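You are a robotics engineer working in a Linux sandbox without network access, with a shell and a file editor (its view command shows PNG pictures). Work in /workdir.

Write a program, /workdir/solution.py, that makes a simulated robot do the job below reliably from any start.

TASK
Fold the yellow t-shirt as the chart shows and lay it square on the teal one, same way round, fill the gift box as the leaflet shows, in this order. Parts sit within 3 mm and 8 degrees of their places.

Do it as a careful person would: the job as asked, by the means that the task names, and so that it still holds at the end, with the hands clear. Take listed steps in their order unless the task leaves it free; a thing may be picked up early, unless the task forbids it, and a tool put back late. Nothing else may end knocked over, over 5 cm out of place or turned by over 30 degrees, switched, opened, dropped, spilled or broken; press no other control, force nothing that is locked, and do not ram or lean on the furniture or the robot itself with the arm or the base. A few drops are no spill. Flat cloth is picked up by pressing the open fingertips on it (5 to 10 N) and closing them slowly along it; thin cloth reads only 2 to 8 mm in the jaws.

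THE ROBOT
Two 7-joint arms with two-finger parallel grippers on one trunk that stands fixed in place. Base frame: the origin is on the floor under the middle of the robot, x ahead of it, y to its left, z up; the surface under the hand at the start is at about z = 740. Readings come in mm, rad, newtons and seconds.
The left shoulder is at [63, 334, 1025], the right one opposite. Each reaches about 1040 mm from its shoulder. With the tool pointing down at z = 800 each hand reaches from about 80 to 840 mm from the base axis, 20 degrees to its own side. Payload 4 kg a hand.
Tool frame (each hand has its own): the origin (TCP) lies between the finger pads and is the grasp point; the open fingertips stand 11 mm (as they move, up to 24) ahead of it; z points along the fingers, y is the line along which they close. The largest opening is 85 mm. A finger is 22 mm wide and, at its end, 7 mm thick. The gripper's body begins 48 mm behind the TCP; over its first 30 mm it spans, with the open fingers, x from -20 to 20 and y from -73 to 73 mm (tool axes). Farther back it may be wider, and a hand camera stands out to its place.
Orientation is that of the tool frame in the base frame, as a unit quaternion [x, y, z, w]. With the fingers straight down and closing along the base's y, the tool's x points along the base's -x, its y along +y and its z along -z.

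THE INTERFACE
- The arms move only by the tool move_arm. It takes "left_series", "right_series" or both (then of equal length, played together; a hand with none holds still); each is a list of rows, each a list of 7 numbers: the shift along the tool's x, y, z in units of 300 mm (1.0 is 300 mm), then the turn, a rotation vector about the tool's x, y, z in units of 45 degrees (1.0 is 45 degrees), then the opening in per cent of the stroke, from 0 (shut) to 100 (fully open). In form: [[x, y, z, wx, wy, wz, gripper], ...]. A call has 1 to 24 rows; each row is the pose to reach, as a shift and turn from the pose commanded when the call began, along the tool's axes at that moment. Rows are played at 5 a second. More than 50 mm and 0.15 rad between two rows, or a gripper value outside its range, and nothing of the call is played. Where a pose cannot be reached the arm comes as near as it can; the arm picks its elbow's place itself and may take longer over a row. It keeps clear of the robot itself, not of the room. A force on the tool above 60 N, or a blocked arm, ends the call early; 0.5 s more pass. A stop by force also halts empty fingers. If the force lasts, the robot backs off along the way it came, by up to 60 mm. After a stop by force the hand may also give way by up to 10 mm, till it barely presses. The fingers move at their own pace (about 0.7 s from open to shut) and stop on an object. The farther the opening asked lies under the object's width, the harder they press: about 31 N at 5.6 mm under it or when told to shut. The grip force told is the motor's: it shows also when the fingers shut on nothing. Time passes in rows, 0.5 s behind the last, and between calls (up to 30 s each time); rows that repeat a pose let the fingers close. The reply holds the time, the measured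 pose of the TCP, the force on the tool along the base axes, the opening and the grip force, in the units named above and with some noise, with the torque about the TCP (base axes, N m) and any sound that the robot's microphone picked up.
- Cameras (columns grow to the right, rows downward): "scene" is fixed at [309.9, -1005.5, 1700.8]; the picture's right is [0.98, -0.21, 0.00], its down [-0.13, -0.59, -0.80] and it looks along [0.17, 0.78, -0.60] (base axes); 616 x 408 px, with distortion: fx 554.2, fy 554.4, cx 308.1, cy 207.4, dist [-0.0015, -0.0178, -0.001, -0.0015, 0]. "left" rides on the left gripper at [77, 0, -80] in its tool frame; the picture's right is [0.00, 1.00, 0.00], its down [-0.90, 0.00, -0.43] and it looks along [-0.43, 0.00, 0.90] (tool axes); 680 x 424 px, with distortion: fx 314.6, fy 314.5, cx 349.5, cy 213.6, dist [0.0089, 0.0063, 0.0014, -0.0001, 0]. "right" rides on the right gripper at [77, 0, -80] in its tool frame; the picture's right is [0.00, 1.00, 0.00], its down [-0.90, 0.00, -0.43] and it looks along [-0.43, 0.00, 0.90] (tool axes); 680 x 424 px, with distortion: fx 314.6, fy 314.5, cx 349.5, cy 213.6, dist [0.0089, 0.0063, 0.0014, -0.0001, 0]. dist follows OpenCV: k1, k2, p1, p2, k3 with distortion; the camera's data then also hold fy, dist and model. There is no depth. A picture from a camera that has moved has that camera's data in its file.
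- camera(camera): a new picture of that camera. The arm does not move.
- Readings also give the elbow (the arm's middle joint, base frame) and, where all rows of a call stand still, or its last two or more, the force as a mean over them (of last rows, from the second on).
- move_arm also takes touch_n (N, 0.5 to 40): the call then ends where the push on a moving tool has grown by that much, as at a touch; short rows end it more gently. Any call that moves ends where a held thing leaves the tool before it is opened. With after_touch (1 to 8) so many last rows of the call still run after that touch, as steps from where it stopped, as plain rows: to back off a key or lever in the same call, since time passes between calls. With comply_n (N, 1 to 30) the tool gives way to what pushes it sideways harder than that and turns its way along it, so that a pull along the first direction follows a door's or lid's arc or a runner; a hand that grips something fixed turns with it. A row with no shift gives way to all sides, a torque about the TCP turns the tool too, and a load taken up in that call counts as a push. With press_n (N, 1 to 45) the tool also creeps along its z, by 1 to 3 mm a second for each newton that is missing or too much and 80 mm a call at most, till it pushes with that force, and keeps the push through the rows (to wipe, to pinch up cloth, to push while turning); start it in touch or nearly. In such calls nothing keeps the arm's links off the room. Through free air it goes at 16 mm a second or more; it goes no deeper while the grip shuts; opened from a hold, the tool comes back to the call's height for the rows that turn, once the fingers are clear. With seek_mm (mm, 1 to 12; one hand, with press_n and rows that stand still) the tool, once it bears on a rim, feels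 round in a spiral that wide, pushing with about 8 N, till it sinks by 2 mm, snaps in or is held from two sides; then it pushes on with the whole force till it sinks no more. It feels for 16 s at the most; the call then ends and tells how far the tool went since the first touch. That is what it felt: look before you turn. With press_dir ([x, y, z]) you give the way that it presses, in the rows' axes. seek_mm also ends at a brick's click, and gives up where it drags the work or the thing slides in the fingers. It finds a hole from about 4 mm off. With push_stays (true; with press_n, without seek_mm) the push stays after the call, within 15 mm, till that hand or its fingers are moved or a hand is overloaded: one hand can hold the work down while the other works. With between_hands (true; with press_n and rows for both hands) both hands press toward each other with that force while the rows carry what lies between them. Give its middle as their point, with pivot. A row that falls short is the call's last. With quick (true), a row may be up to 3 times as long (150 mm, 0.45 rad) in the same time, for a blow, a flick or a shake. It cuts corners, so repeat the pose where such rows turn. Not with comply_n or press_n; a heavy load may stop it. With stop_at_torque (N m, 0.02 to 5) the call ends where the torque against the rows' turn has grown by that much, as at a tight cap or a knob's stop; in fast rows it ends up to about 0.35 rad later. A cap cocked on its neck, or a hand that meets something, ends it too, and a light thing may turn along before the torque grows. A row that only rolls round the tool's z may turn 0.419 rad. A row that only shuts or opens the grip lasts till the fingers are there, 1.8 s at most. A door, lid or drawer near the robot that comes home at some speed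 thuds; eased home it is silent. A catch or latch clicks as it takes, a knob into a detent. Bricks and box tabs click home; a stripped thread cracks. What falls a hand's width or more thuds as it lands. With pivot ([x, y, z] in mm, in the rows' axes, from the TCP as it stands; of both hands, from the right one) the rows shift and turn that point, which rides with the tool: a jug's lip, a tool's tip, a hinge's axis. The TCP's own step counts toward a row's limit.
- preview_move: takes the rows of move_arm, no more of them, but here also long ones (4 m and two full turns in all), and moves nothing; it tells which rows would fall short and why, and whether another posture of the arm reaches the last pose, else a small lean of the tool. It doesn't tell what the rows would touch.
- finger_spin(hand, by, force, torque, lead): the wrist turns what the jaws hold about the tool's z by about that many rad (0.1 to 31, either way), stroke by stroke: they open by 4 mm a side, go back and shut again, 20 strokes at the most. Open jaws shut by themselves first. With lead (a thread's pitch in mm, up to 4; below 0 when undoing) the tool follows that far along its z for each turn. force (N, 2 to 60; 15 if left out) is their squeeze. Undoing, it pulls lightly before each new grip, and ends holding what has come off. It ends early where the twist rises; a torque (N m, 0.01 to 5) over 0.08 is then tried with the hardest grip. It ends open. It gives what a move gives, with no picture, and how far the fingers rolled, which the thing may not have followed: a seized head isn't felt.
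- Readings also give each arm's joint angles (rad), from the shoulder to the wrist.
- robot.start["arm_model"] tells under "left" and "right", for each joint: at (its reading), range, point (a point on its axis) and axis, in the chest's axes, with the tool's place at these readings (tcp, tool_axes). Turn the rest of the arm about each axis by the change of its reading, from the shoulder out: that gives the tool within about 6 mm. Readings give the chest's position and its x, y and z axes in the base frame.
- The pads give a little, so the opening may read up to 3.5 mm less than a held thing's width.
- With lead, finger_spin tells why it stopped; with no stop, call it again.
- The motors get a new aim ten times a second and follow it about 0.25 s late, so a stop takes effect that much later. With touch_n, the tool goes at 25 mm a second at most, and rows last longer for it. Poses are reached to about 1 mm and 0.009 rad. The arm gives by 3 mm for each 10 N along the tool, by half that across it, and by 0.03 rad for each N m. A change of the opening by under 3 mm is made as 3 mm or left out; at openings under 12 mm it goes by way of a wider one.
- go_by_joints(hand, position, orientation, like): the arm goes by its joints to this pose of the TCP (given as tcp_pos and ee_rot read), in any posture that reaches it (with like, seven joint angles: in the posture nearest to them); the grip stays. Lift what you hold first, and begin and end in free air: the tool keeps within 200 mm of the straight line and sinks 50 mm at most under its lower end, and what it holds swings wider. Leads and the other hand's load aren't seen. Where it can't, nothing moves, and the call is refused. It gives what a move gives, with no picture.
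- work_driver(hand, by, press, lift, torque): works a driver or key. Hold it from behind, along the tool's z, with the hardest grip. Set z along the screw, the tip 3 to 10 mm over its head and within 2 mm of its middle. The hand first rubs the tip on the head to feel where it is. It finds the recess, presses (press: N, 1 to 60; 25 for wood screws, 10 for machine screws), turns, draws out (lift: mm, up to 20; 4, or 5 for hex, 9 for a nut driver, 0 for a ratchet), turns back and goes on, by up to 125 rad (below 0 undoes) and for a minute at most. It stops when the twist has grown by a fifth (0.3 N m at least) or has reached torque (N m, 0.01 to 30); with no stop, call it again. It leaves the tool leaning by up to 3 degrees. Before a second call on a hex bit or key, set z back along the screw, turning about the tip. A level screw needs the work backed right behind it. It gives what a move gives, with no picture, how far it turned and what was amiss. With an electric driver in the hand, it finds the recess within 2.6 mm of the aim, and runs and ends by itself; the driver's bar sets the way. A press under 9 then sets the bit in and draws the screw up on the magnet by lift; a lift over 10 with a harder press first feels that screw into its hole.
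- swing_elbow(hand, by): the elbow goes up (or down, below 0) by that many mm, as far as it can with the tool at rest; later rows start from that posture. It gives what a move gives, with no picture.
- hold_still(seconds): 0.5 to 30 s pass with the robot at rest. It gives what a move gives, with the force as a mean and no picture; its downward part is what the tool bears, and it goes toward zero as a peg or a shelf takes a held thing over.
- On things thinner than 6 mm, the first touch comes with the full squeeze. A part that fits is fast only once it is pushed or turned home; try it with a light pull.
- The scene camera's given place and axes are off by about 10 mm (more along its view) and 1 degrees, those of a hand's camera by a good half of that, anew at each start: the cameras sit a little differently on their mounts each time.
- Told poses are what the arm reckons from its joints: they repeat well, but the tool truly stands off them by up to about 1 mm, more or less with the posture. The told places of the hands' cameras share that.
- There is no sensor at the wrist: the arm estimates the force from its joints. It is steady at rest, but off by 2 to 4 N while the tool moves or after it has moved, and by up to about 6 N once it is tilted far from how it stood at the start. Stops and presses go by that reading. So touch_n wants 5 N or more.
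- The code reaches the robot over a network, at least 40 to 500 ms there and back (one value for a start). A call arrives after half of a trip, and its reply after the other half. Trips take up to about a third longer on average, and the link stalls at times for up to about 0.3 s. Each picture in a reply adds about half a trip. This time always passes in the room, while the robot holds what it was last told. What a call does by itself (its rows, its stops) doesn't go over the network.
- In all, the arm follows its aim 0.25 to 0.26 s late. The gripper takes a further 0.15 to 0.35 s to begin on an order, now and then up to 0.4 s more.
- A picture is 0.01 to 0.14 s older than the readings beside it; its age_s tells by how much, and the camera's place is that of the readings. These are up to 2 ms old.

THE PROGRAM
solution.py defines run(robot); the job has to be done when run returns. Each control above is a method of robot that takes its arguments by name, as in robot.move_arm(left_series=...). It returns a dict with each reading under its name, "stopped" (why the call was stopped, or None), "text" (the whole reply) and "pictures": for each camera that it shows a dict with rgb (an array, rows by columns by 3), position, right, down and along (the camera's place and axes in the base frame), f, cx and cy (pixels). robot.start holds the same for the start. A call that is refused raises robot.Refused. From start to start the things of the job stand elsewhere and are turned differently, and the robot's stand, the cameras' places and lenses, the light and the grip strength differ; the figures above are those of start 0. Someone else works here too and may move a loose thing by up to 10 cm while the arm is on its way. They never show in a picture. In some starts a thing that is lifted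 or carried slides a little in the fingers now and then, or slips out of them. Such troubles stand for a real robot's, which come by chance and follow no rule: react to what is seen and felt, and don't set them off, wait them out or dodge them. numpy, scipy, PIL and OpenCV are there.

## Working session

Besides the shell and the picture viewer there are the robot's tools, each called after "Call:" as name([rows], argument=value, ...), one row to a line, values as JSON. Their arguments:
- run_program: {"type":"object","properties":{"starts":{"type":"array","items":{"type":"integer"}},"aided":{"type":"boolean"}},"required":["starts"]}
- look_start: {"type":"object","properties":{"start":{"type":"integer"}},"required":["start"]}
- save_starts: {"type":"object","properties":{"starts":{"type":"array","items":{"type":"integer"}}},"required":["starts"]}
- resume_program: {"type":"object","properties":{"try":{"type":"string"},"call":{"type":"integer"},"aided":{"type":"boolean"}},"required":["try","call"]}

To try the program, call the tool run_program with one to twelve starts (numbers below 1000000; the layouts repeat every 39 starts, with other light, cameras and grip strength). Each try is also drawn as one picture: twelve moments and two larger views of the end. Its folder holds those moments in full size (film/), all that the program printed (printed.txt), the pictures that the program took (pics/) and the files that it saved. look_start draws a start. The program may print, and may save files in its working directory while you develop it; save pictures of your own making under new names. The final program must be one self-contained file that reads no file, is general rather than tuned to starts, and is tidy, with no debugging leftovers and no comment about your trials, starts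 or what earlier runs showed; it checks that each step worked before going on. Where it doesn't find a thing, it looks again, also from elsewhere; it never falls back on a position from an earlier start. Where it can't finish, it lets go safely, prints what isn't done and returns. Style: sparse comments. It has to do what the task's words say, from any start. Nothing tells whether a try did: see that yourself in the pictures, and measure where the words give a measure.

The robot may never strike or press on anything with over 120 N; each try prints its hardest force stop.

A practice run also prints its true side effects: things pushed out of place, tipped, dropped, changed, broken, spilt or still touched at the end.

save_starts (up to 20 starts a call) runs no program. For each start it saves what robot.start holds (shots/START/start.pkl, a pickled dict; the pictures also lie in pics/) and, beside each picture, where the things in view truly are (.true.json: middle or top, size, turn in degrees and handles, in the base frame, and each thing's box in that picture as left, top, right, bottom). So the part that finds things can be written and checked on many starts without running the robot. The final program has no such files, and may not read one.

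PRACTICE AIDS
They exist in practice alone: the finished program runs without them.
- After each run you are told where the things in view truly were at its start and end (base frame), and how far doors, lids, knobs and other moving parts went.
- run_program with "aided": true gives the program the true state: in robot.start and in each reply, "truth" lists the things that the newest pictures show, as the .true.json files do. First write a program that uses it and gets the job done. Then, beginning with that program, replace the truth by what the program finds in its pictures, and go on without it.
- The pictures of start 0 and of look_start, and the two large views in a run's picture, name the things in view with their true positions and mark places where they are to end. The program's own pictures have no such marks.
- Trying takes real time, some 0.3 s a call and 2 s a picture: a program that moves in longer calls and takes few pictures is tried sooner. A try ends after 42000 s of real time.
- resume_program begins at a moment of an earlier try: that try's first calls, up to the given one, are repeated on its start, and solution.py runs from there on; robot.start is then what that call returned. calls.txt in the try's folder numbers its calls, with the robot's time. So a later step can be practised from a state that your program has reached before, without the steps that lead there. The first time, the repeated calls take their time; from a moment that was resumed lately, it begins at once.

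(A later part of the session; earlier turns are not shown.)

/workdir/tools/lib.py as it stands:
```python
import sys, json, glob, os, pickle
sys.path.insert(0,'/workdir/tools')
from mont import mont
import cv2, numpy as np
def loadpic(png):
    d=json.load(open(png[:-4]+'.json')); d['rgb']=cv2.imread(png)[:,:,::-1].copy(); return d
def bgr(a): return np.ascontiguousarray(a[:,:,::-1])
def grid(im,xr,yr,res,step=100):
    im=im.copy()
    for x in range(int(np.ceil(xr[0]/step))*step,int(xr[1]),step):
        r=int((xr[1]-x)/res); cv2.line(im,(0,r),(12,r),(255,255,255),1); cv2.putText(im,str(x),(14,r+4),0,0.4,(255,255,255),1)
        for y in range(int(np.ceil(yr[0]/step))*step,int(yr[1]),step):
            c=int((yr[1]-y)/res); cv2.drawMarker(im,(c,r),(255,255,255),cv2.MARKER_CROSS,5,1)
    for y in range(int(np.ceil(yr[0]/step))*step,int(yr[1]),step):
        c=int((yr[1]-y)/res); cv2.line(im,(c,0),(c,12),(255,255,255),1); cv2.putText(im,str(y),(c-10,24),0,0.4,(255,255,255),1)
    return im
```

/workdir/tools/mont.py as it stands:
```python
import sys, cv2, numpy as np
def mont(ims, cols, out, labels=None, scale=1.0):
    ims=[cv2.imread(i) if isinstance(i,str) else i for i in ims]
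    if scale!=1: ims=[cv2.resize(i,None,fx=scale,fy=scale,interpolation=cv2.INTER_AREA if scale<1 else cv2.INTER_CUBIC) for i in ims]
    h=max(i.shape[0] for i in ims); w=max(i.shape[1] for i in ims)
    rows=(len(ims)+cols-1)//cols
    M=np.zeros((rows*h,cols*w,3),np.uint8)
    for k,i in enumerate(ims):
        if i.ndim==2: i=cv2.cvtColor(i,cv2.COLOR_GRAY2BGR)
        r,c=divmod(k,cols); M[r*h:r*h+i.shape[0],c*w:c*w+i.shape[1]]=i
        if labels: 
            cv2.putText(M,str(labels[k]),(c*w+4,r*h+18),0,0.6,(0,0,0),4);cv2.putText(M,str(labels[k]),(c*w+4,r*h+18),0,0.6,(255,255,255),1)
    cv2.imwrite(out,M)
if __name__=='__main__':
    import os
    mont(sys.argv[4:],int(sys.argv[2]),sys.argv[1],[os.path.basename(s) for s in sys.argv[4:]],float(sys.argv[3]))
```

Call:
run_program(starts=[12,25,16,30,31,26,32,11], aided=true)

```text
start 12: the program ran to its end; ended at 72 s after 30 calls; force stops 0; side effects: none; picture: runs/010_start12/film.png
truly, at the start (base frame, mm): yellow t-shirt middle [606.0, 87.0, 761.0], its own corners (two of the hem, then the upper outer ends) [[570.0, 83.0, 750.0], [597.0, 90.0, 741.0], [630.0, 37.0, 741.0], [527.0, 146.0, 741.0]], the middle of its top edge [641.0, 136.0, 743.0], 23% lying open; small glasses case middle [484.0, -270.0, 759.0], turned 5.0 degrees; strap tin middle [635.0, -130.0, 757.0], turned -144.0 degrees; lens mist bottle middle [350.0, -355.0, 783.0], turned -93.0 degrees; sun stick middle [426.0, -165.0, 771.0], turned -84.0 degrees; wipes box middle [465.0, -416.0, 770.0], turned 37.0 degrees; folded teal t-shirt middle [667.0, -325.0, 754.0], turned -90.0 degrees; gift box middle [670.0, -380.0, 754.0], turned -90.0 degrees
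truly, at the end (base frame, mm): yellow t-shirt middle [385.0, 104.0, 752.0], its own corners (two of the hem, then the upper outer ends) [[452.0, 200.0, 750.0], [518.0, 100.0, 742.0], [324.0, -155.0, 752.0], [367.0, 260.0, 747.0]], the middle of its top edge [477.0, 46.0, 746.0], 41% lying open; small glasses case middle [484.0, -270.0, 759.0], turned 5.0 degrees; strap tin middle [635.0, -130.0, 757.0], turned -144.0 degrees; lens mist bottle middle [350.0, -355.0, 783.0], turned -93.0 degrees; sun stick middle [426.0, -165.0, 771.0], turned -83.0 degrees; wipes box middle [465.0, -416.0, 770.0], turned 37.0 degrees; folded teal t-shirt middle [667.0, -325.0, 754.0], turned -90.0 degrees; gift box middle [670.0, -380.0, 754.0], turned -90.0 degrees
jump left [523.5 129.4 950. ] [np.float64(523.8484442605754), np.float64(129.36873163074736), 950] [0.436, 0.543, 0.051, 1.44, -0.031, 1.162, -0.175] None 8.1
jump right [ 520.5 -200.3 1050. ] [520, -200, 1050] [0.319, 0.412, 0.075, 1.321, -0.03, 1.412, -0.244] None 17.0
down real 35 sim 22.8  [524.1 129.1 768.9] [-1.8  0.1 -0.6] 33.9 0.2 [[570, 83, 750], [597, 90, 741], [630, 37, 741], [527, 146, 741], [641, 136, 743]] 0.23
shut real 142 sim 25.9  [524.3 129.4 769.6] [-0.4  1.3 -0.2] 5.5 29.3 [[570, 88, 748], [596, 92, 741], [630, 37, 741], [525, 137, 740], [641, 136, 743]] 0.22
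lift real 340 sim 33.0  [ 539.9   40.1 1379.4] [-2.4 -1.  -2.9] 5.1 26.6 [[524, 19, 1252], [489, 1, 1148], [592, -53, 1026], [563, 34, 1347], [556, 2, 1145]] 0.12
still real 392 sim 35.2  [ 539.9   40.1 1379.3] [-2.3 -1.1 -3. ] 5.1 26.2 [[524, 18, 1252], [488, 0, 1148], [589, -56, 1027], [563, 34, 1347], [555, 0, 1145]] 0.12
grasp real 617 sim 46.1  [ 588.4  -44.8 1049.2] [ 1.4 -0.8 -0.3] 2.7 35.9 [[522, 18, 1252], [484, -1, 1149], [583, -47, 1026], [563, 34, 1347], [549, 2, 1145]] 0.11
spread real 780 sim 53.2  [ 759.6  254.8 1130.6] [-1.8 -1.3 -1.9] 5.1 26.3 [[769, 192, 993], [744, 102, 921], [757, -156, 1119], [776, 258, 1093], [782, 46, 981]] 0.22
spread real 780 sim 53.2  [ 759.7 -134.6 1130. ] [-1.5 -0.2 -0.3] 2.7 35.7 [[769, 192, 993], [744, 102, 921], [757, -156, 1119], [776, 258, 1093], [782, 46, 981]] 0.22
laid real 968 sim 63.0  [350.5 254.4 774.1] [-0.2 -1.1  3.7] 4.7 25.8 [[451, 202, 750], [518, 100, 742], [345, -158, 771], [362, 259, 742], [473, 43, 752]] 0.37
end real 1035 sim 71.2  [ 450.5   59.8 1120.4] [-1.5  0.1 -3.1] 85.0 0.0 [[452, 200, 750], [518, 100, 742], [324, -155, 752], [367, 260, 747], [477, 46, 746]] 0.41

start 25: the program ran to its end; ended at 66 s after 30 calls; force stops 0; side effects: none; picture: runs/010_start25/film.png
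truly, at the start (base frame, mm): yellow t-shirt middle [724.0, 265.0, 761.0], its own corners (two of the hem, then the upper outer ends) [[690.0, 274.0, 750.0], [717.0, 272.0, 741.0], [727.0, 209.0, 741.0], [674.0, 349.0, 741.0]], the middle of its top edge [776.0, 296.0, 743.0], 23% lying open; small glasses case middle [413.0, -37.0, 759.0], turned -40.0 degrees; strap tin middle [513.0, -250.0, 757.0], turned -79.0 degrees; lens mist bottle middle [548.0, -415.0, 783.0], turned -48.0 degrees; sun stick middle [541.0, -192.0, 771.0], turned 50.0 degrees; wipes box middle [515.0, -137.0, 770.0], turned 117.0 degrees; blue cloth middle [666.0, -492.0, 762.0], its own corners [[679.0, -545.0, 740.0], [778.0, -497.0, 740.0], [721.0, -546.0, 771.0], [630.0, -425.0, 740.0]], 20% lying open; folded teal t-shirt middle [717.0, -175.0, 754.0], turned -90.0 degrees; gift box middle [720.0, -230.0, 754.0], turned -90.0 degrees
truly, at the end (base frame, mm): yellow t-shirt middle [437.0, 259.0, 752.0], its own corners (two of the hem, then the upper outer ends) [[503.0, 356.0, 750.0], [567.0, 254.0, 742.0], [385.0, -1.0, 753.0], [413.0, 413.0, 748.0]], the middle of its top edge [526.0, 200.0, 744.0], 42% lying open; small glasses case middle [342.0, -55.0, 759.0], turned -40.0 degrees; strap tin middle [513.0, -250.0, 757.0], turned -79.0 degrees; lens mist bottle middle [548.0, -415.0, 783.0], turned -48.0 degrees; sun stick middle [541.0, -192.0, 771.0], turned 50.0 degrees; wipes box middle [515.0, -137.0, 770.0], turned 117.0 degrees; folded teal t-shirt middle [717.0, -175.0, 754.0], turned -90.0 degrees; gift box middle [720.0, -230.0, 754.0], turned -90.0 degrees; blue cloth middle [666.0, -492.0, 762.0], its own corners [[679.0, -545.0, 740.0], [778.0, -497.0,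 740.0], [721.0, -546.0, 771.0], [630.0, -425.0, 740.0]], 20% lying open
jump left [664.8 335.6 949.9] [np.float64(664.9017291329671), np.float64(335.20479581532834), 950] [-0.061, 0.789, -0.11, 0.986, 0.075, 1.37, 0.567] None 6.3
jump right [ 519.9 -200.  1049.9] [520, -200, 1050] [0.335, 0.408, 0.093, 1.328, -0.035, 1.405, -0.246] None 14.9
down real 36 sim 20.4  [664.6 335.3 768.5] [1.  0.7 1.2] 34.6 0.4 [[690, 275, 750], [717, 272, 741], [727, 209, 741], [674, 349, 741], [776, 296, 743]] 0.22
shut real 292 sim 27.8  [665.1 335.  768.8] [ 0.5 -0.4  1.3] 6.5 19.6 [[691, 280, 748], [717, 274, 741], [727, 209, 741], [667, 342, 740], [776, 297, 743]] 0.22
lift real 423 sim 33.6  [ 540.   189.7 1380.2] [ 0.3 -0.5 -0.5] 5.3 37.5 [[568, 147, 1265], [588, 110, 1165], [663, 194, 1034], [563, 193, 1351], [591, 173, 1148]] 0.13
still real 450 sim 35.0  [ 540.   189.8 1380.2] [ 0.4 -0.4 -0.4] 5.3 37.4 [[568, 146, 1266], [590, 108, 1166], [666, 193, 1035], [563, 193, 1351], [592, 171, 1149]] 0.13
grasp real 631 sim 43.7  [ 666.8  197.3 1057.3] [ 0.  -0.7  0.8] 2.3 37.7 [[569, 147, 1265], [593, 108, 1166], [670, 201, 1034], [563, 192, 1351], [597, 170, 1149]] 0.13
SHORT None ['right hand out of reach, approached as far as the arm can: row 6 (row 6: joint 4 at its end (1 is at the shoulder); short by 6.0 mm and 0.017 rad)']
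spread real 797 sim 51.0  [ 810.2  404.8 1129.9] [-2.  -1.5 -0.6] 4.9 37.1 [[816, 346, 991], [789, 253, 919], [813, -2, 1116], [822, 406, 1094], [817, 198, 975]] 0.23
spread real 797 sim 51.0  [ 804.4   15.4 1127.6] [-0.6  1.4  0.3] 2.3 37.1 [[816, 346, 991], [789, 253, 919], [813, -2, 1116], [822, 406, 1094], [817, 198, 975]] 0.23
laid real 959 sim 58.6  [400.6 407.  774.5] [ 3.2 -2.2  3. ] 4.9 38.3 [[502, 357, 750], [568, 252, 742], [404, -5, 763], [410, 412, 743], [522, 197, 751]] 0.37
end real 1015 sim 66.1  [ 499.5  211.  1120.5] [-0.4 -0.9 -2.6] 84.7 0.1 [[503, 356, 750], [567, 254, 742], [385, -1, 753], [413, 413, 748], [526, 200, 744]] 0.42

start 16: the program ran to its end; ended at 68 s after 30 calls; force stops 0; side effects: none; picture: runs/010_start16/film.png
truly, at the start (base frame, mm): yellow t-shirt middle [570.0, 333.0, 761.0], its own corners (two of the hem, then the upper outer ends) [[534.0, 329.0, 751.0], [561.0, 336.0, 741.0], [593.0, 282.0, 741.0], [492.0, 393.0, 741.0]], the middle of its top edge [606.0, 381.0, 743.0], 22% lying open; small glasses case middle [481.0, 63.0, 759.0], turned -2.0 degrees; strap tin middle [380.0, -28.0, 757.0], turned -139.0 degrees; lens mist bottle middle [497.0, -281.0, 783.0], turned 100.0 degrees; sun stick middle [430.0, -297.0, 771.0], turned -106.0 degrees; wipes box middle [439.0, -121.0, 770.0], turned -151.0 degrees; folded teal t-shirt middle [667.0, -25.0, 754.0], turned -90.0 degrees; blue cloth middle [616.0, -342.0, 762.0], its own corners [[629.0, -395.0, 740.0], [728.0, -347.0, 740.0], [671.0, -396.0, 771.0], [580.0, -275.0, 740.0]], 20% lying open; gift box middle [670.0, -80.0, 754.0], turned -90.0 degrees
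truly, at the end (base frame, mm): yellow t-shirt middle [465.0, 166.0, 756.0], its own corners (two of the hem, then the upper outer ends) [[375.0, 121.0, 754.0], [408.0, 87.0, 742.0], [624.0, 155.0, 749.0], [506.0, 157.0, 741.0]], the middle of its top edge [587.0, 192.0, 747.0], 29% lying open; small glasses case middle [481.0, 63.0, 759.0], turned -2.0 degrees; strap tin middle [380.0, -28.0, 757.0], turned -139.0 degrees; lens mist bottle middle [497.0, -281.0, 783.0], turned 100.0 degrees; sun stick middle [430.0, -297.0, 771.0], turned -106.0 degrees; wipes box middle [439.0, -121.0, 770.0], turned -151.0 degrees; blue cloth middle [616.0, -342.0, 762.0], its own corners [[629.0, -395.0, 740.0], [728.0, -347.0, 740.0], [671.0, -396.0, 771.0], [580.0, -275.0, 740.0]], 20% lying open; gift box middle [670.0, -80.0, 754.0], turned -90.0 degrees; folded teal t-shirt middle [667.0, -25.0, 754.0], turned -90.0 degrees
jump left [488.8 376.2 949.7] [np.float64(488.6441502292819), np.float64(376.4660109436342), 950] [-0.192, 0.393, -0.113, 1.696, 0.049, 1.059, 0.288] None 6.7
jump right [ 519.9 -199.8 1049.9] [520, -200, 1050] [0.295, 0.408, 0.035, 1.326, -0.016, 1.405, -0.257] None 15.4
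down real 35 sim 20.9  [489.  376.6 768.5] [-0.7  1.2  2.6] 34.3 0.1 [[534, 330, 750], [560, 336, 741], [593, 282, 741], [492, 393, 741], [606, 381, 743]] 0.22
shut real 291 sim 28.6  [488.9 376.8 769.6] [0.4 0.4 3.7] 7.7 8.0 [[534, 334, 748], [560, 338, 741], [593, 282, 741], [490, 382, 740], [606, 382, 743]] 0.22
SHORT stopped in row 8 (left hand): the held thing left the tool; the commanded pose is now the measured one []
lift real 395 sim 33.4 stopped in row 8 (left hand):  [ 526.1  350.2 1276.1] [0.  0.9 0.6] 0.0 30.8 [[553, 334, 742], [504, 279, 742], [519, 422, 741], [392, 537, 749], [517, 376, 776]] 0.31
still real 405 sim 35.0  [ 526.   349.9 1276.1] [0.2 0.8 0.4] 0.0 30.4 [[553, 334, 742], [504, 279, 742], [519, 422, 741], [392, 537, 749], [517, 376, 776]] 0.31
grasp real 516 sim 44.0  [520.7 434.6 776. ] [ 2.  -0.1 14.6] 4.8 39.7 [[554, 447, 742], [510, 385, 741], [516, 518, 741], [365, 601, 748], [521, 477, 770]] 0.29
SHORT None ['right hand out of reach, approached as far as the arm can: row 5 (row 5: joint 4 at its end (1 is at the shoulder); short by 9.0 mm and 0.035 rad)']
spread real 627 sim 50.1  [ 733.2  544.1 1155.2] [0.  0.  1.7] 0.0 30.4 [[741, 143, 1069], [691, 125, 988], [794, 148, 834], [666, 192, 812], [738, 200, 843]] 0.14
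spread real 627 sim 50.1  [ 724.6  173.9 1118.4] [-0.6  0.1 -1. ] 4.8 40.0 [[741, 143, 1069], [691, 125, 988], [794, 148, 834], [666, 192, 812], [738, 200, 843]] 0.14
laid real 797 sim 59.1  [350.  554.9 773.5] [1.2 1.6 0.7] 0.0 30.8 [[375, 122, 754], [408, 87, 743], [623, 155, 751], [507, 158, 741], [587, 192, 748]] 0.29
end real 885 sim 67.6  [ 450.3  359.3 1119.8] [1.2 1.8 0.7] 85.1 0.1 [[375, 121, 754], [408, 87, 742], [624, 155, 749], [506, 157, 741], [587, 192, 747]] 0.29

start 30: the program ran to its end; ended at 70 s after 30 calls; force stops 0; side effects: none; picture: runs/010_start30/film.png
truly, at the start (base frame, mm): yellow t-shirt middle [692.0, 322.0, 761.0], its own corners (two of the hem, then the upper outer ends) [[657.0, 329.0, 751.0], [684.0, 328.0, 741.0], [699.0, 267.0, 741.0], [636.0, 402.0, 741.0]], the middle of its top edge [741.0, 358.0, 743.0], 23% lying open; small glasses case middle [381.0, 96.0, 759.0], turned 137.0 degrees; strap tin middle [486.0, -132.0, 757.0], turned -66.0 degrees; lens mist bottle middle [477.0, -48.0, 783.0], turned -97.0 degrees; sun stick middle [387.0, -292.0, 771.0], turned -95.0 degrees; wipes box middle [484.0, 32.0, 770.0], turned 97.0 degrees; gift box middle [670.0, -80.0, 754.0], turned -90.0 degrees; folded teal t-shirt middle [667.0, -25.0, 754.0], turned -90.0 degrees; blue cloth middle [616.0, -342.0, 762.0], its own corners [[629.0, -395.0, 740.0], [728.0, -347.0, 740.0], [671.0, -396.0, 771.0], [580.0, -275.0, 740.0]], 20% lying open; gift box leaflet middle [901.0, -70.0, 873.0], turned -90.0 degrees
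truly, at the end (base frame, mm): yellow t-shirt middle [391.0, 411.0, 752.0], its own corners (two of the hem, then the upper outer ends) [[451.0, 500.0, 752.0], [520.0, 409.0, 742.0], [344.0, 160.0, 760.0], [365.0, 561.0, 748.0]], the middle of its top edge [478.0, 355.0, 745.0], 40% lying open; small glasses case middle [316.0, 98.0, 759.0], turned 141.0 degrees; strap tin middle [486.0, -132.0, 757.0], turned -66.0 degrees; lens mist bottle middle [477.0, -48.0, 783.0], turned -97.0 degrees; sun stick middle [387.0, -292.0, 771.0], turned -95.0 degrees; wipes box middle [484.0, 32.0, 770.0], turned 97.0 degrees; blue cloth middle [616.0, -342.0, 762.0], its own corners [[629.0, -395.0, 740.0], [728.0, -347.0, 740.0], [671.0, -396.0, 771.0], [580.0, -275.0, 740.0]], 20% lying open; gift box middle [670.0, -80.0, 754.0], turned -90.0 degrees; folded teal t-shirt middle [667.0, -25.0, 754.0], turned -90.0 degrees
jump left [627.8 388.4 949.5] [np.float64(627.5250091853238), np.float64(387.976023697234), 950] [-0.166, 0.7, -0.12, 1.161, 0.08, 1.285, 0.572] None 6.6
jump right [ 519.8 -199.9 1050.4] [520, -200, 1050] [0.304, 0.412, 0.047, 1.319, -0.017, 1.414, -0.255] None 15.5
down real 34 sim 21.4  [627.8 387.9 768.8] [ 0.  -1.4  0.9] 33.5 0.2 [[657, 330, 749], [684, 328, 741], [699, 267, 741], [636, 402, 741], [741, 358, 743]] 0.22
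shut real 163 sim 25.0  [628.  388.1 770. ] [-0.6  0.7  3.3] 6.0 25.3 [[658, 335, 748], [684, 331, 741], [699, 267, 741], [629, 394, 740], [741, 359, 743]] 0.22
lift real 333 sim 30.9  [ 540.   340.  1379.8] [ 0.3  1.2 -1.5] 5.2 23.6 [[569, 296, 1267], [590, 254, 1169], [668, 340, 1039], [564, 344, 1349], [587, 321, 1152]] 0.13
still real 378 sim 32.9  [ 539.9  340.  1379.8] [ 0.1  1.4 -1.2] 5.2 22.9 [[569, 295, 1267], [590, 253, 1169], [668, 338, 1039], [564, 344, 1349], [588, 319, 1152]] 0.13
grasp real 597 sim 43.7  [ 667.7  343.1 1060.7] [2.2 0.5 0.4] 2.5 36.5 [[571, 296, 1266], [592, 254, 1169], [669, 352, 1037], [564, 344, 1349], [591, 319, 1152]] 0.13
SHORT None ['right hand out of reach, approached as far as the arm can: row 5 (row 5: joint 4 at its end (1 is at the shoulder); short by 8.0 mm and 0.017 rad)']
spread real 771 sim 51.7  [ 733.5  543.9 1155. ] [-0.4  0.1 -0.8] 4.5 37.0 [[739, 485, 1015], [707, 423, 922], [735, 159, 1100], [750, 547, 1119], [726, 359, 975]] 0.22
spread real 771 sim 51.7  [ 725.9  173.2 1118.3] [ 0.2 -0.6 -1.1] 2.5 36.8 [[739, 485, 1015], [707, 423, 922], [735, 159, 1100], [750, 547, 1119], [726, 359, 975]] 0.22
laid real 960 sim 61.2  [349.3 556.1 775. ] [ 2.7 -0.8  5. ] 4.5 37.4 [[450, 503, 750], [523, 411, 742], [364, 152, 788], [360, 560, 743], [480, 356, 747]] 0.37
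end real 1029 sim 69.3  [ 450.3  360.4 1119.8] [ 1.3  2.  -2.6] 85.2 0.1 [[451, 500, 752], [520, 409, 742], [344, 160, 760], [365, 561, 748], [478, 355, 745]] 0.4

start 31: the program ran to its end; ended at 70 s after 30 calls; force stops 0; side effects: none; picture: runs/010_start31/film.png
truly, at the start (base frame, mm): yellow t-shirt middle [640.0, 325.0, 761.0], its own corners (two of the hem, then the upper outer ends) [[605.0, 331.0, 750.0], [632.0, 331.0, 741.0], [649.0, 270.0, 741.0], [582.0, 404.0, 741.0]], the middle of its top edge [688.0, 362.0, 743.0], 23% lying open; small glasses case middle [374.0, 0.0, 759.0], turned -169.0 degrees; strap tin middle [469.0, -21.0, 757.0], turned 175.0 degrees; lens mist bottle middle [493.0, -280.0, 783.0], turned 17.0 degrees; sun stick middle [531.0, -152.0, 771.0], turned -82.0 degrees; wipes box middle [511.0, 50.0, 770.0], turned 100.0 degrees; gift box middle [720.0, -130.0, 754.0], turned -90.0 degrees; blue cloth middle [666.0, -392.0, 762.0], its own corners [[679.0, -445.0, 740.0], [778.0, -397.0, 740.0], [721.0, -446.0, 771.0], [630.0, -325.0, 740.0]], 20% lying open; folded teal t-shirt middle [717.0, -75.0, 754.0], turned -90.0 degrees
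truly, at the end (base frame, mm): yellow t-shirt middle [429.0, 349.0, 752.0], its own corners (two of the hem, then the upper outer ends) [[502.0, 456.0, 751.0], [553.0, 358.0, 742.0], [372.0, 85.0, 751.0], [416.0, 510.0, 746.0]], the middle of its top edge [517.0, 295.0, 750.0], 41% lying open; small glasses case middle [374.0, 0.0, 759.0], turned -169.0 degrees; strap tin middle [469.0, -21.0, 757.0], turned 175.0 degrees; lens mist bottle middle [493.0, -280.0, 783.0], turned 17.0 degrees; sun stick middle [531.0, -152.0, 771.0], turned -82.0 degrees; wipes box middle [511.0, 50.0, 770.0], turned 100.0 degrees; gift box middle [720.0, -130.0, 754.0], turned -90.0 degrees; blue cloth middle [666.0, -392.0, 762.0], its own corners [[679.0, -445.0, 740.0], [778.0, -397.0, 740.0], [721.0, -446.0, 771.0], [630.0, -325.0, 740.0]], 20% lying open; folded teal t-shirt middle [717.0, -75.0, 754.0], turned -90.0 degrees
jump left [573.4 389.1 949.5] [np.float64(573.9627743509524), np.float64(389.2477592646436), 950] [-0.195, 0.576, -0.127, 1.389, 0.072, 1.182, 0.559] None 7.3
jump right [ 519.8 -199.9 1049.8] [520, -200, 1050] [0.3, 0.41, 0.044, 1.325, -0.019, 1.408, -0.257] None 16.2
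down real 35 sim 22.0  [574.1 389.3 768.3] [2.2 0.3 3.4] 34.5 0.1 [[605, 332, 750], [632, 331, 741], [649, 270, 741], [583, 404, 741], [688, 362, 743]] 0.23
shut real 155 sim 25.6  [574.7 389.2 769.4] [ 3.5 -0.4  4. ] 6.0 23.4 [[606, 336, 748], [632, 333, 741], [649, 270, 741], [576, 393, 740], [688, 362, 743]] 0.22
lift real 333 sim 33.0  [ 540.   290.2 1379.9] [ 2.7  1.9 -0.7] 5.7 21.6 [[523, 285, 1254], [482, 264, 1145], [593, 191, 1011], [564, 286, 1355], [542, 253, 1140]] 0.11
still real 371 sim 34.9  [ 540.   290.2 1379.8] [ 2.7  2.  -0.7] 5.7 21.5 [[523, 286, 1254], [482, 266, 1145], [593, 192, 1011], [564, 286, 1355], [542, 254, 1139]] 0.11
grasp real 517 sim 43.4  [ 589.7  199.9 1033.6] [-2.9  1.7  3.5] 2.4 32.8 [[524, 285, 1254], [482, 264, 1145], [596, 191, 1007], [564, 285, 1355], [542, 253, 1139]] 0.11
SHORT None ['right hand out of reach, approached as far as the arm can: row 5 (row 5: joint 4 at its end (1 is at the shoulder); short by 12.0 mm and 0.035 rad)']
spread real 667 sim 50.3  [ 775.4  502.5 1154.9] [ 2.6  1.1 -0.3] 5.1 21.6 [[781, 441, 1015], [753, 362, 930], [769, 87, 1114], [793, 503, 1122], [771, 301, 985]] 0.22
spread real 667 sim 50.3  [ 763.1  116.3 1119.5] [-1.7  0.5  2.6] 2.4 32.2 [[781, 441, 1015], [753, 362, 930], [769, 87, 1114], [793, 503, 1122], [771, 301, 985]] 0.22
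laid real 881 sim 60.3  [399.4 514.6 774.3] [ 2.7 -1.3  1.9] 5.1 21.1 [[501, 459, 751], [554, 358, 742], [408, 76, 774], [409, 514, 742], [513, 294, 751]] 0.36
end real 940 sim 69.1  [ 500.3  309.5 1120.2] [ 0.1 -1.5 -2. ] 85.2 0.1 [[502, 456, 751], [553, 358, 742], [372, 85, 751], [416, 510, 746], [517, 295, 750]] 0.41

start 26: the program ran to its end; ended at 66 s after 30 calls; force stops 1, the hardest at 60 N; side effects: none; picture: runs/010_start26/film.png
truly, at the start (base frame, mm): yellow t-shirt middle [593.0, 250.0, 761.0], its own corners (two of the hem, then the upper outer ends) [[558.0, 247.0, 750.0], [584.0, 254.0, 741.0], [615.0, 199.0, 741.0], [518.0, 312.0, 741.0]], the middle of its top edge [631.0, 297.0, 743.0], 23% lying open; small glasses case middle [474.0, 4.0, 759.0], turned 9.0 degrees; strap tin middle [441.0, -217.0, 757.0], turned 93.0 degrees; lens mist bottle middle [359.0, -90.0, 783.0], turned 38.0 degrees; sun stick middle [458.0, -292.0, 771.0], turned -107.0 degrees; wipes box middle [365.0, 37.0, 770.0], turned 138.0 degrees; folded teal t-shirt middle [667.0, -125.0, 754.0], turned -90.0 degrees; gift box middle [670.0, -180.0, 754.0], turned -90.0 degrees; blue cloth middle [616.0, -442.0, 762.0], its own corners [[629.0, -495.0, 740.0], [728.0, -447.0, 740.0], [671.0, -496.0, 771.0], [580.0, -375.0, 740.0]], 20% lying open
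truly, at the end (base frame, mm): yellow t-shirt middle [471.0, 24.0, 763.0], its own corners (two of the hem, then the upper outer ends) [[632.0, -21.0, 773.0], [622.0, 92.0, 742.0], [537.0, 86.0, 741.0], [486.0, -14.0, 741.0]], the middle of its top edge [467.0, 19.0, 776.0], 26% lying open; small glasses case middle [461.0, 135.0, 759.0], turned 2.0 degrees; strap tin middle [441.0, -217.0, 757.0], turned 93.0 degrees; lens mist bottle middle [359.0, -90.0, 783.0], turned 38.0 degrees; sun stick middle [458.0, -292.0, 771.0], turned -107.0 degrees; wipes box middle [318.0, 32.0, 770.0], turned 149.0 degrees; gift box middle [670.0, -180.0, 754.0], turned -90.0 degrees; folded teal t-shirt middle [667.0, -125.0, 754.0], turned -90.0 degrees; blue cloth middle [616.0, -442.0, 762.0], its own corners [[629.0, -495.0, 740.0], [728.0, -447.0, 740.0], [671.0, -496.0, 771.0], [580.0, -375.0, 740.0]], 20% lying open
jump left [513.9 296.1 949.5] [np.float64(513.6054327568675), np.float64(296.03411280015354), 950] [0.059, 0.436, -0.017, 1.621, 0.007, 1.086, 0.173] None 7.5
jump right [ 520.  -199.9 1050.1] [520, -200, 1050] [0.293, 0.41, 0.028, 1.325, -0.007, 1.407, -0.264] None 16.3
down real 36 sim 21.7  [513.6 296.1 768.5] [-0.6  1.   1.2] 33.5 0.2 [[558, 248, 750], [584, 254, 741], [615, 199, 741], [518, 312, 741], [631, 297, 743]] 0.23
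shut real 291 sim 29.4  [513.7 295.5 769.5] [-0.5  0.7  2.9] 8.4 5.2 [[557, 252, 748], [583, 255, 741], [615, 199, 741], [514, 302, 740], [631, 298, 743]] 0.22
SHORT stopped in row 8 (left hand): the held thing left the tool; the commanded pose is now the measured one []
lift real 387 sim 33.7 stopped in row 8 (left hand):  [ 534.6  252.  1297.3] [ 0.4 -0.9  0.7] 0.0 16.0 [[585, 263, 751], [567, 222, 741], [461, 339, 741], [407, 177, 762], [534, 271, 766]] 0.3
still real 397 sim 35.4  [ 534.7  252.  1297.3] [-0.2 -0.6  0.5] 0.0 16.0 [[585, 264, 751], [567, 222, 741], [461, 339, 741], [407, 177, 762], [534, 271, 766]] 0.3
SHORT stopped in row 1 (right hand): the force on the tool passed its limit at 60 N (the readings are from after the stop); the commanded pose is now the measured one []
grasp real 462 sim 42.0 stopped in row 1 (right hand): [461.1 344.5 772.6] [-1.2  3.2 -0.6] 20.8 2.5 [[583, 303, 756], [577, 245, 741], [459, 387, 741], [401, 234, 763], [526, 320, 762]] 0.32
spread real 562 sim 48.6  [ 759.4  465.  1129.7] [ 0.2 -0.9  0. ] 0.0 16.1 [[766, -21, 821], [819, -15, 822], [800, 101, 889], [685, 24, 900], [782, 34, 984]] 0.15
spread real 562 sim 48.6  [ 762.8   47.4 1124.9] [-0.7  0.2  0.5] 2.7 20.2 [[766, -21, 821], [819, -15, 822], [800, 101, 889], [685, 24, 900], [782, 34, 984]] 0.15
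laid real 721 sim 57.8  [349.4 465.2 772.8] [0.6 0.2 0.8] 0.0 15.7 [[634, -20, 774], [622, 92, 744], [537, 86, 741], [487, -14, 741], [466, 21, 776]] 0.25
end real 794 sim 65.4  [ 449.7  260.  1120.4] [0.1 0.5 0.8] 84.8 0.0 [[632, -21, 773], [622, 92, 742], [537, 86, 741], [486, -14, 741], [467, 19, 776]] 0.26

start 32: the program ran to its end; ended at 76 s after 30 calls; force stops 0; side effects: none; picture: runs/010_start32/film.png
truly, at the start (base frame, mm): yellow t-shirt middle [692.0, 400.0, 761.0], its own corners (two of the hem, then the upper outer ends) [[656.0, 395.0, 750.0], [683.0, 403.0, 741.0], [716.0, 350.0, 741.0], [613.0, 458.0, 741.0]], the middle of its top edge [727.0, 449.0, 743.0], 23% lying open; small glasses case middle [375.0, 146.0, 759.0], turned 171.0 degrees; strap tin middle [377.0, -209.0, 757.0], turned 168.0 degrees; lens mist bottle middle [411.0, 23.0, 783.0], turned -63.0 degrees; sun stick middle [468.0, -314.0, 771.0], turned -119.0 degrees; wipes box middle [425.0, -115.0, 770.0], turned -163.0 degrees; gift box middle [670.0, -80.0, 754.0], turned -90.0 degrees; blue cloth middle [616.0, -342.0, 762.0], its own corners [[629.0, -395.0, 740.0], [728.0, -347.0, 740.0], [671.0, -396.0, 771.0], [580.0, -275.0, 740.0]], 20% lying open; folded teal t-shirt middle [667.0, -25.0, 754.0], turned -90.0 degrees
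truly, at the end (base frame, mm): yellow t-shirt middle [455.0, 156.0, 759.0], its own corners (two of the hem, then the upper outer ends) [[461.0, 107.0, 742.0], [519.0, 86.0, 752.0], [606.0, 130.0, 745.0], [498.0, 122.0, 741.0]], the middle of its top edge [558.0, 167.0, 742.0], 27% lying open; small glasses case middle [306.0, 152.0, 759.0], turned 178.0 degrees; strap tin middle [377.0, -209.0, 757.0], turned 168.0 degrees; lens mist bottle middle [411.0, 23.0, 783.0], turned -63.0 degrees; sun stick middle [468.0, -314.0, 771.0], turned -119.0 degrees; wipes box middle [425.0, -115.0, 770.0], turned -163.0 degrees; blue cloth middle [616.0, -342.0, 762.0], its own corners [[629.0, -395.0, 740.0], [728.0, -347.0, 740.0], [671.0, -396.0, 771.0], [580.0, -275.0, 740.0]], 20% lying open; gift box middle [670.0, -80.0, 754.0], turned -90.0 degrees; folded teal t-shirt middle [667.0, -25.0, 754.0], turned -90.0 degrees
jump left [609.6 441.7 949.8] [np.float64(609.7066563023088), np.float64(441.6501634448112), 950] [-0.232, 0.67, -0.056, 1.211, 0.035, 1.258, 0.374] None 7.6
jump right [ 519.6 -199.6 1049.7] [520, -200, 1050] [0.297, 0.41, 0.04, 1.325, -0.019, 1.41, -0.251] None 16.5
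down real 37 sim 22.1  [610.1 441.7 768.4] [ 0.5 -0.5 -0.6] 34.0 0.6 [[656, 396, 750], [683, 403, 741], [716, 350, 741], [614, 459, 741], [727, 449, 743]] 0.22
shut real 289 sim 30.1  [609.5 441.4 769.3] [1.5 0.4 1. ] 7.6 4.9 [[656, 399, 749], [682, 404, 741], [716, 350, 741], [610, 447, 740], [727, 449, 743]] 0.22
SHORT stopped in row 9 (left hand): the held thing left the tool; the commanded pose is now the measured one []
lift real 398 sim 35.3 stopped in row 9 (left hand):  [ 554.2  360.  1304.3] [ 1.4 -0.4 -0.4] 0.0 15.4 [[509, 408, 742], [536, 350, 742], [588, 441, 741], [477, 449, 750], [478, 354, 742]] 0.21
still real 417 sim 37.1  [ 554.2  360.1 1304.3] [ 0.1  0.4 -0.1] 0.0 15.6 [[509, 408, 742], [536, 350, 742], [588, 441, 741], [477, 449, 750], [478, 354, 742]] 0.21
SHORT None ['right hand out of reach, approached as far as the arm can: row 3 (row 3: joint 4 at its end (1 is at the shoulder); short by 8.0 mm and 0.0 rad)']
grasp real 614 sim 49.7  [594.1 444.4 775.6] [-3.4 -3.8 12.9] 6.1 12.2 [[513, 488, 742], [557, 436, 742], [588, 531, 741], [473, 523, 749], [491, 431, 743]] 0.21
SHORT None ['right hand out of reach, approached as far as the arm can: row 6 (row 6: joint 4 at its end (1 is at the shoulder); short by 8.0 mm and 0.017 rad)']
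spread real 750 sim 57.3  [ 759.9  564.6 1130.4] [0.1 0.2 0.2] 0.0 15.6 [[737, 107, 945], [764, 95, 914], [821, 117, 864], [710, 121, 873], [761, 155, 865]] 0.13
spread real 750 sim 57.3  [ 746.1  149.3 1107.7] [ 0.6 -0.2 -1.3] 5.2 26.3 [[737, 107, 945], [764, 95, 914], [821, 117, 864], [710, 121, 873], [761, 155, 865]] 0.13
laid real 913 sim 67.0  [349.4 564.2 773.3] [ 0.8  0.5 -1. ] 0.0 15.4 [[463, 106, 742], [517, 87, 759], [603, 129, 746], [500, 122, 741], [561, 167, 742]] 0.25
end real 985 sim 75.4  [ 451.1  359.2 1120.6] [ 1.4  1.  -0.8] 85.3 0.1 [[461, 107, 742], [519, 86, 752], [606, 130, 745], [498, 122, 741], [558, 167, 742]] 0.27

start 11: the program ran to its end; ended at 67 s after 30 calls; force stops 0; side effects: none; picture: runs/010_start11/film.png
truly, at the start (base frame, mm): yellow t-shirt middle [642.0, 255.0, 761.0], its own corners (two of the hem, then the upper outer ends) [[607.0, 266.0, 751.0], [635.0, 262.0, 741.0], [642.0, 199.0, 741.0], [595.0, 341.0, 741.0]], the middle of its top edge [694.0, 284.0, 743.0], 23% lying open; small glasses case middle [336.0, 40.0, 759.0], turned -170.0 degrees; strap tin middle [564.0, 59.0, 757.0], turned -154.0 degrees; lens mist bottle middle [376.0, -225.0, 783.0], turned -38.0 degrees; sun stick middle [489.0, -375.0, 771.0], turned -119.0 degrees; wipes box middle [494.0, -5.0, 770.0], turned 90.0 degrees; blue cloth middle [616.0, -442.0, 762.0], its own corners [[629.0, -495.0, 740.0], [728.0, -447.0, 740.0], [671.0, -496.0, 771.0], [580.0, -375.0, 740.0]], 20% lying open; gift box middle [670.0, -180.0, 754.0], turned -90.0 degrees; folded teal t-shirt middle [667.0, -125.0, 754.0], turned -90.0 degrees
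truly, at the end (base frame, mm): yellow t-shirt middle [390.0, 306.0, 752.0], its own corners (two of the hem, then the upper outer ends) [[471.0, 424.0, 752.0], [511.0, 299.0, 742.0], [336.0, 41.0, 748.0], [370.0, 465.0, 751.0]], the middle of its top edge [477.0, 252.0, 751.0], 44% lying open; small glasses case middle [291.0, 32.0, 759.0], turned -160.0 degrees; strap tin middle [564.0, 59.0, 757.0], turned -154.0 degrees; lens mist bottle middle [376.0, -225.0, 783.0], turned -38.0 degrees; sun stick middle [489.0, -375.0, 771.0], turned -119.0 degrees; wipes box middle [494.0, -5.0, 770.0], turned 90.0 degrees; gift box middle [670.0, -180.0, 754.0], turned -90.0 degrees; folded teal t-shirt middle [667.0, -125.0, 754.0], turned -90.0 degrees; blue cloth middle [616.0, -442.0, 762.0], its own corners [[629.0, -495.0, 740.0], [728.0, -447.0, 740.0], [671.0, -496.0, 771.0], [580.0, -375.0, 740.0]], 20% lying open
jump left [585.2 327.7 950.2] [np.float64(585.0804234289782), np.float64(327.74816070482734), 950] [-0.068, 0.593, -0.12, 1.354, 0.073, 1.199, 0.579] None 6.4
jump right [ 519.9 -199.7 1050. ] [520, -200, 1050] [0.286, 0.412, 0.021, 1.321, -0.009, 1.41, -0.267] None 14.7
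down real 39 sim 19.8  [585.4 327.8 768.7] [-0.9  0.6  3.1] 33.9 0.0 [[608, 266, 750], [635, 262, 741], [642, 199, 741], [596, 341, 741], [694, 284, 743]] 0.23
shut real 265 sim 27.4  [585.2 327.6 769.6] [-0.7  1.3  5.2] 8.7 3.2 [[609, 270, 748], [634, 264, 741], [642, 199, 741], [588, 330, 740], [694, 285, 743]] 0.22
lift real 406 sim 33.0  [ 539.9  240.3 1380.4] [-0.6 -1.4  1.9] 4.8 25.0 [[556, 202, 1259], [574, 148, 1162], [660, 249, 1016], [562, 244, 1357], [588, 218, 1144]] 0.13
still real 433 sim 34.4  [ 539.8  240.3 1380.5] [-0.6 -1.4  1.8] 4.8 24.8 [[555, 203, 1259], [572, 149, 1161], [658, 254, 1016], [562, 244, 1357], [585, 220, 1144]] 0.12
grasp real 675 sim 46.1  [ 659.2  258.7 1038.2] [-1.4 -0.7  0.2] 2.7 7.1 [[556, 203, 1259], [573, 150, 1160], [659, 273, 1015], [562, 244, 1357], [587, 221, 1144]] 0.13
spread real 814 sim 52.5  [ 759.7  464.9 1129.9] [-0.6 -1.   0.7] 4.8 23.9 [[780, 414, 984], [750, 302, 923], [771, 39, 1111], [776, 463, 1099], [782, 255, 973]] 0.21
spread real 814 sim 52.5  [ 759.9   54.6 1130.6] [-0.3 -0.1  1.6] 2.7 7.3 [[780, 414, 984], [750, 302, 923], [771, 39, 1111], [776, 463, 1099], [782, 255, 973]] 0.21
laid real 946 sim 59.3  [349.7 465.2 774.2] [ 1.6 -1.4  5.9] 4.5 23.8 [[463, 430, 754], [511, 299, 742], [351, 33, 755], [358, 464, 745], [475, 252, 753]] 0.4
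end real 1010 sim 66.7  [ 449.9  260.4 1120.7] [-1.1 -1.   2.4] 85.2 0.1 [[471, 424, 752], [511, 299, 742], [336, 41, 748], [370, 465, 751], [477, 252, 751]] 0.44
```

```bash
cd /workdir; python3 - <<'E'
import sys; sys.path.insert(0,'tools')
from lib import *
ims=[]
for s in (12,25,11):
    fs=sorted(glob.glob(f'runs/010_start{s}/pics/*.png'))[3:]
    L=[f for f in fs if 'left' in f]; R=[f for f in fs if 'right' in f]; S=[f for f in fs if 'scene' in f]
    ims+=[cv2.imread(f)[:,100:580] for f in (R[1],R[2],S[1],L[-1])]
mont(ims,4,'view/a.png',None,0.9)
E
```

```text
(no output)
```

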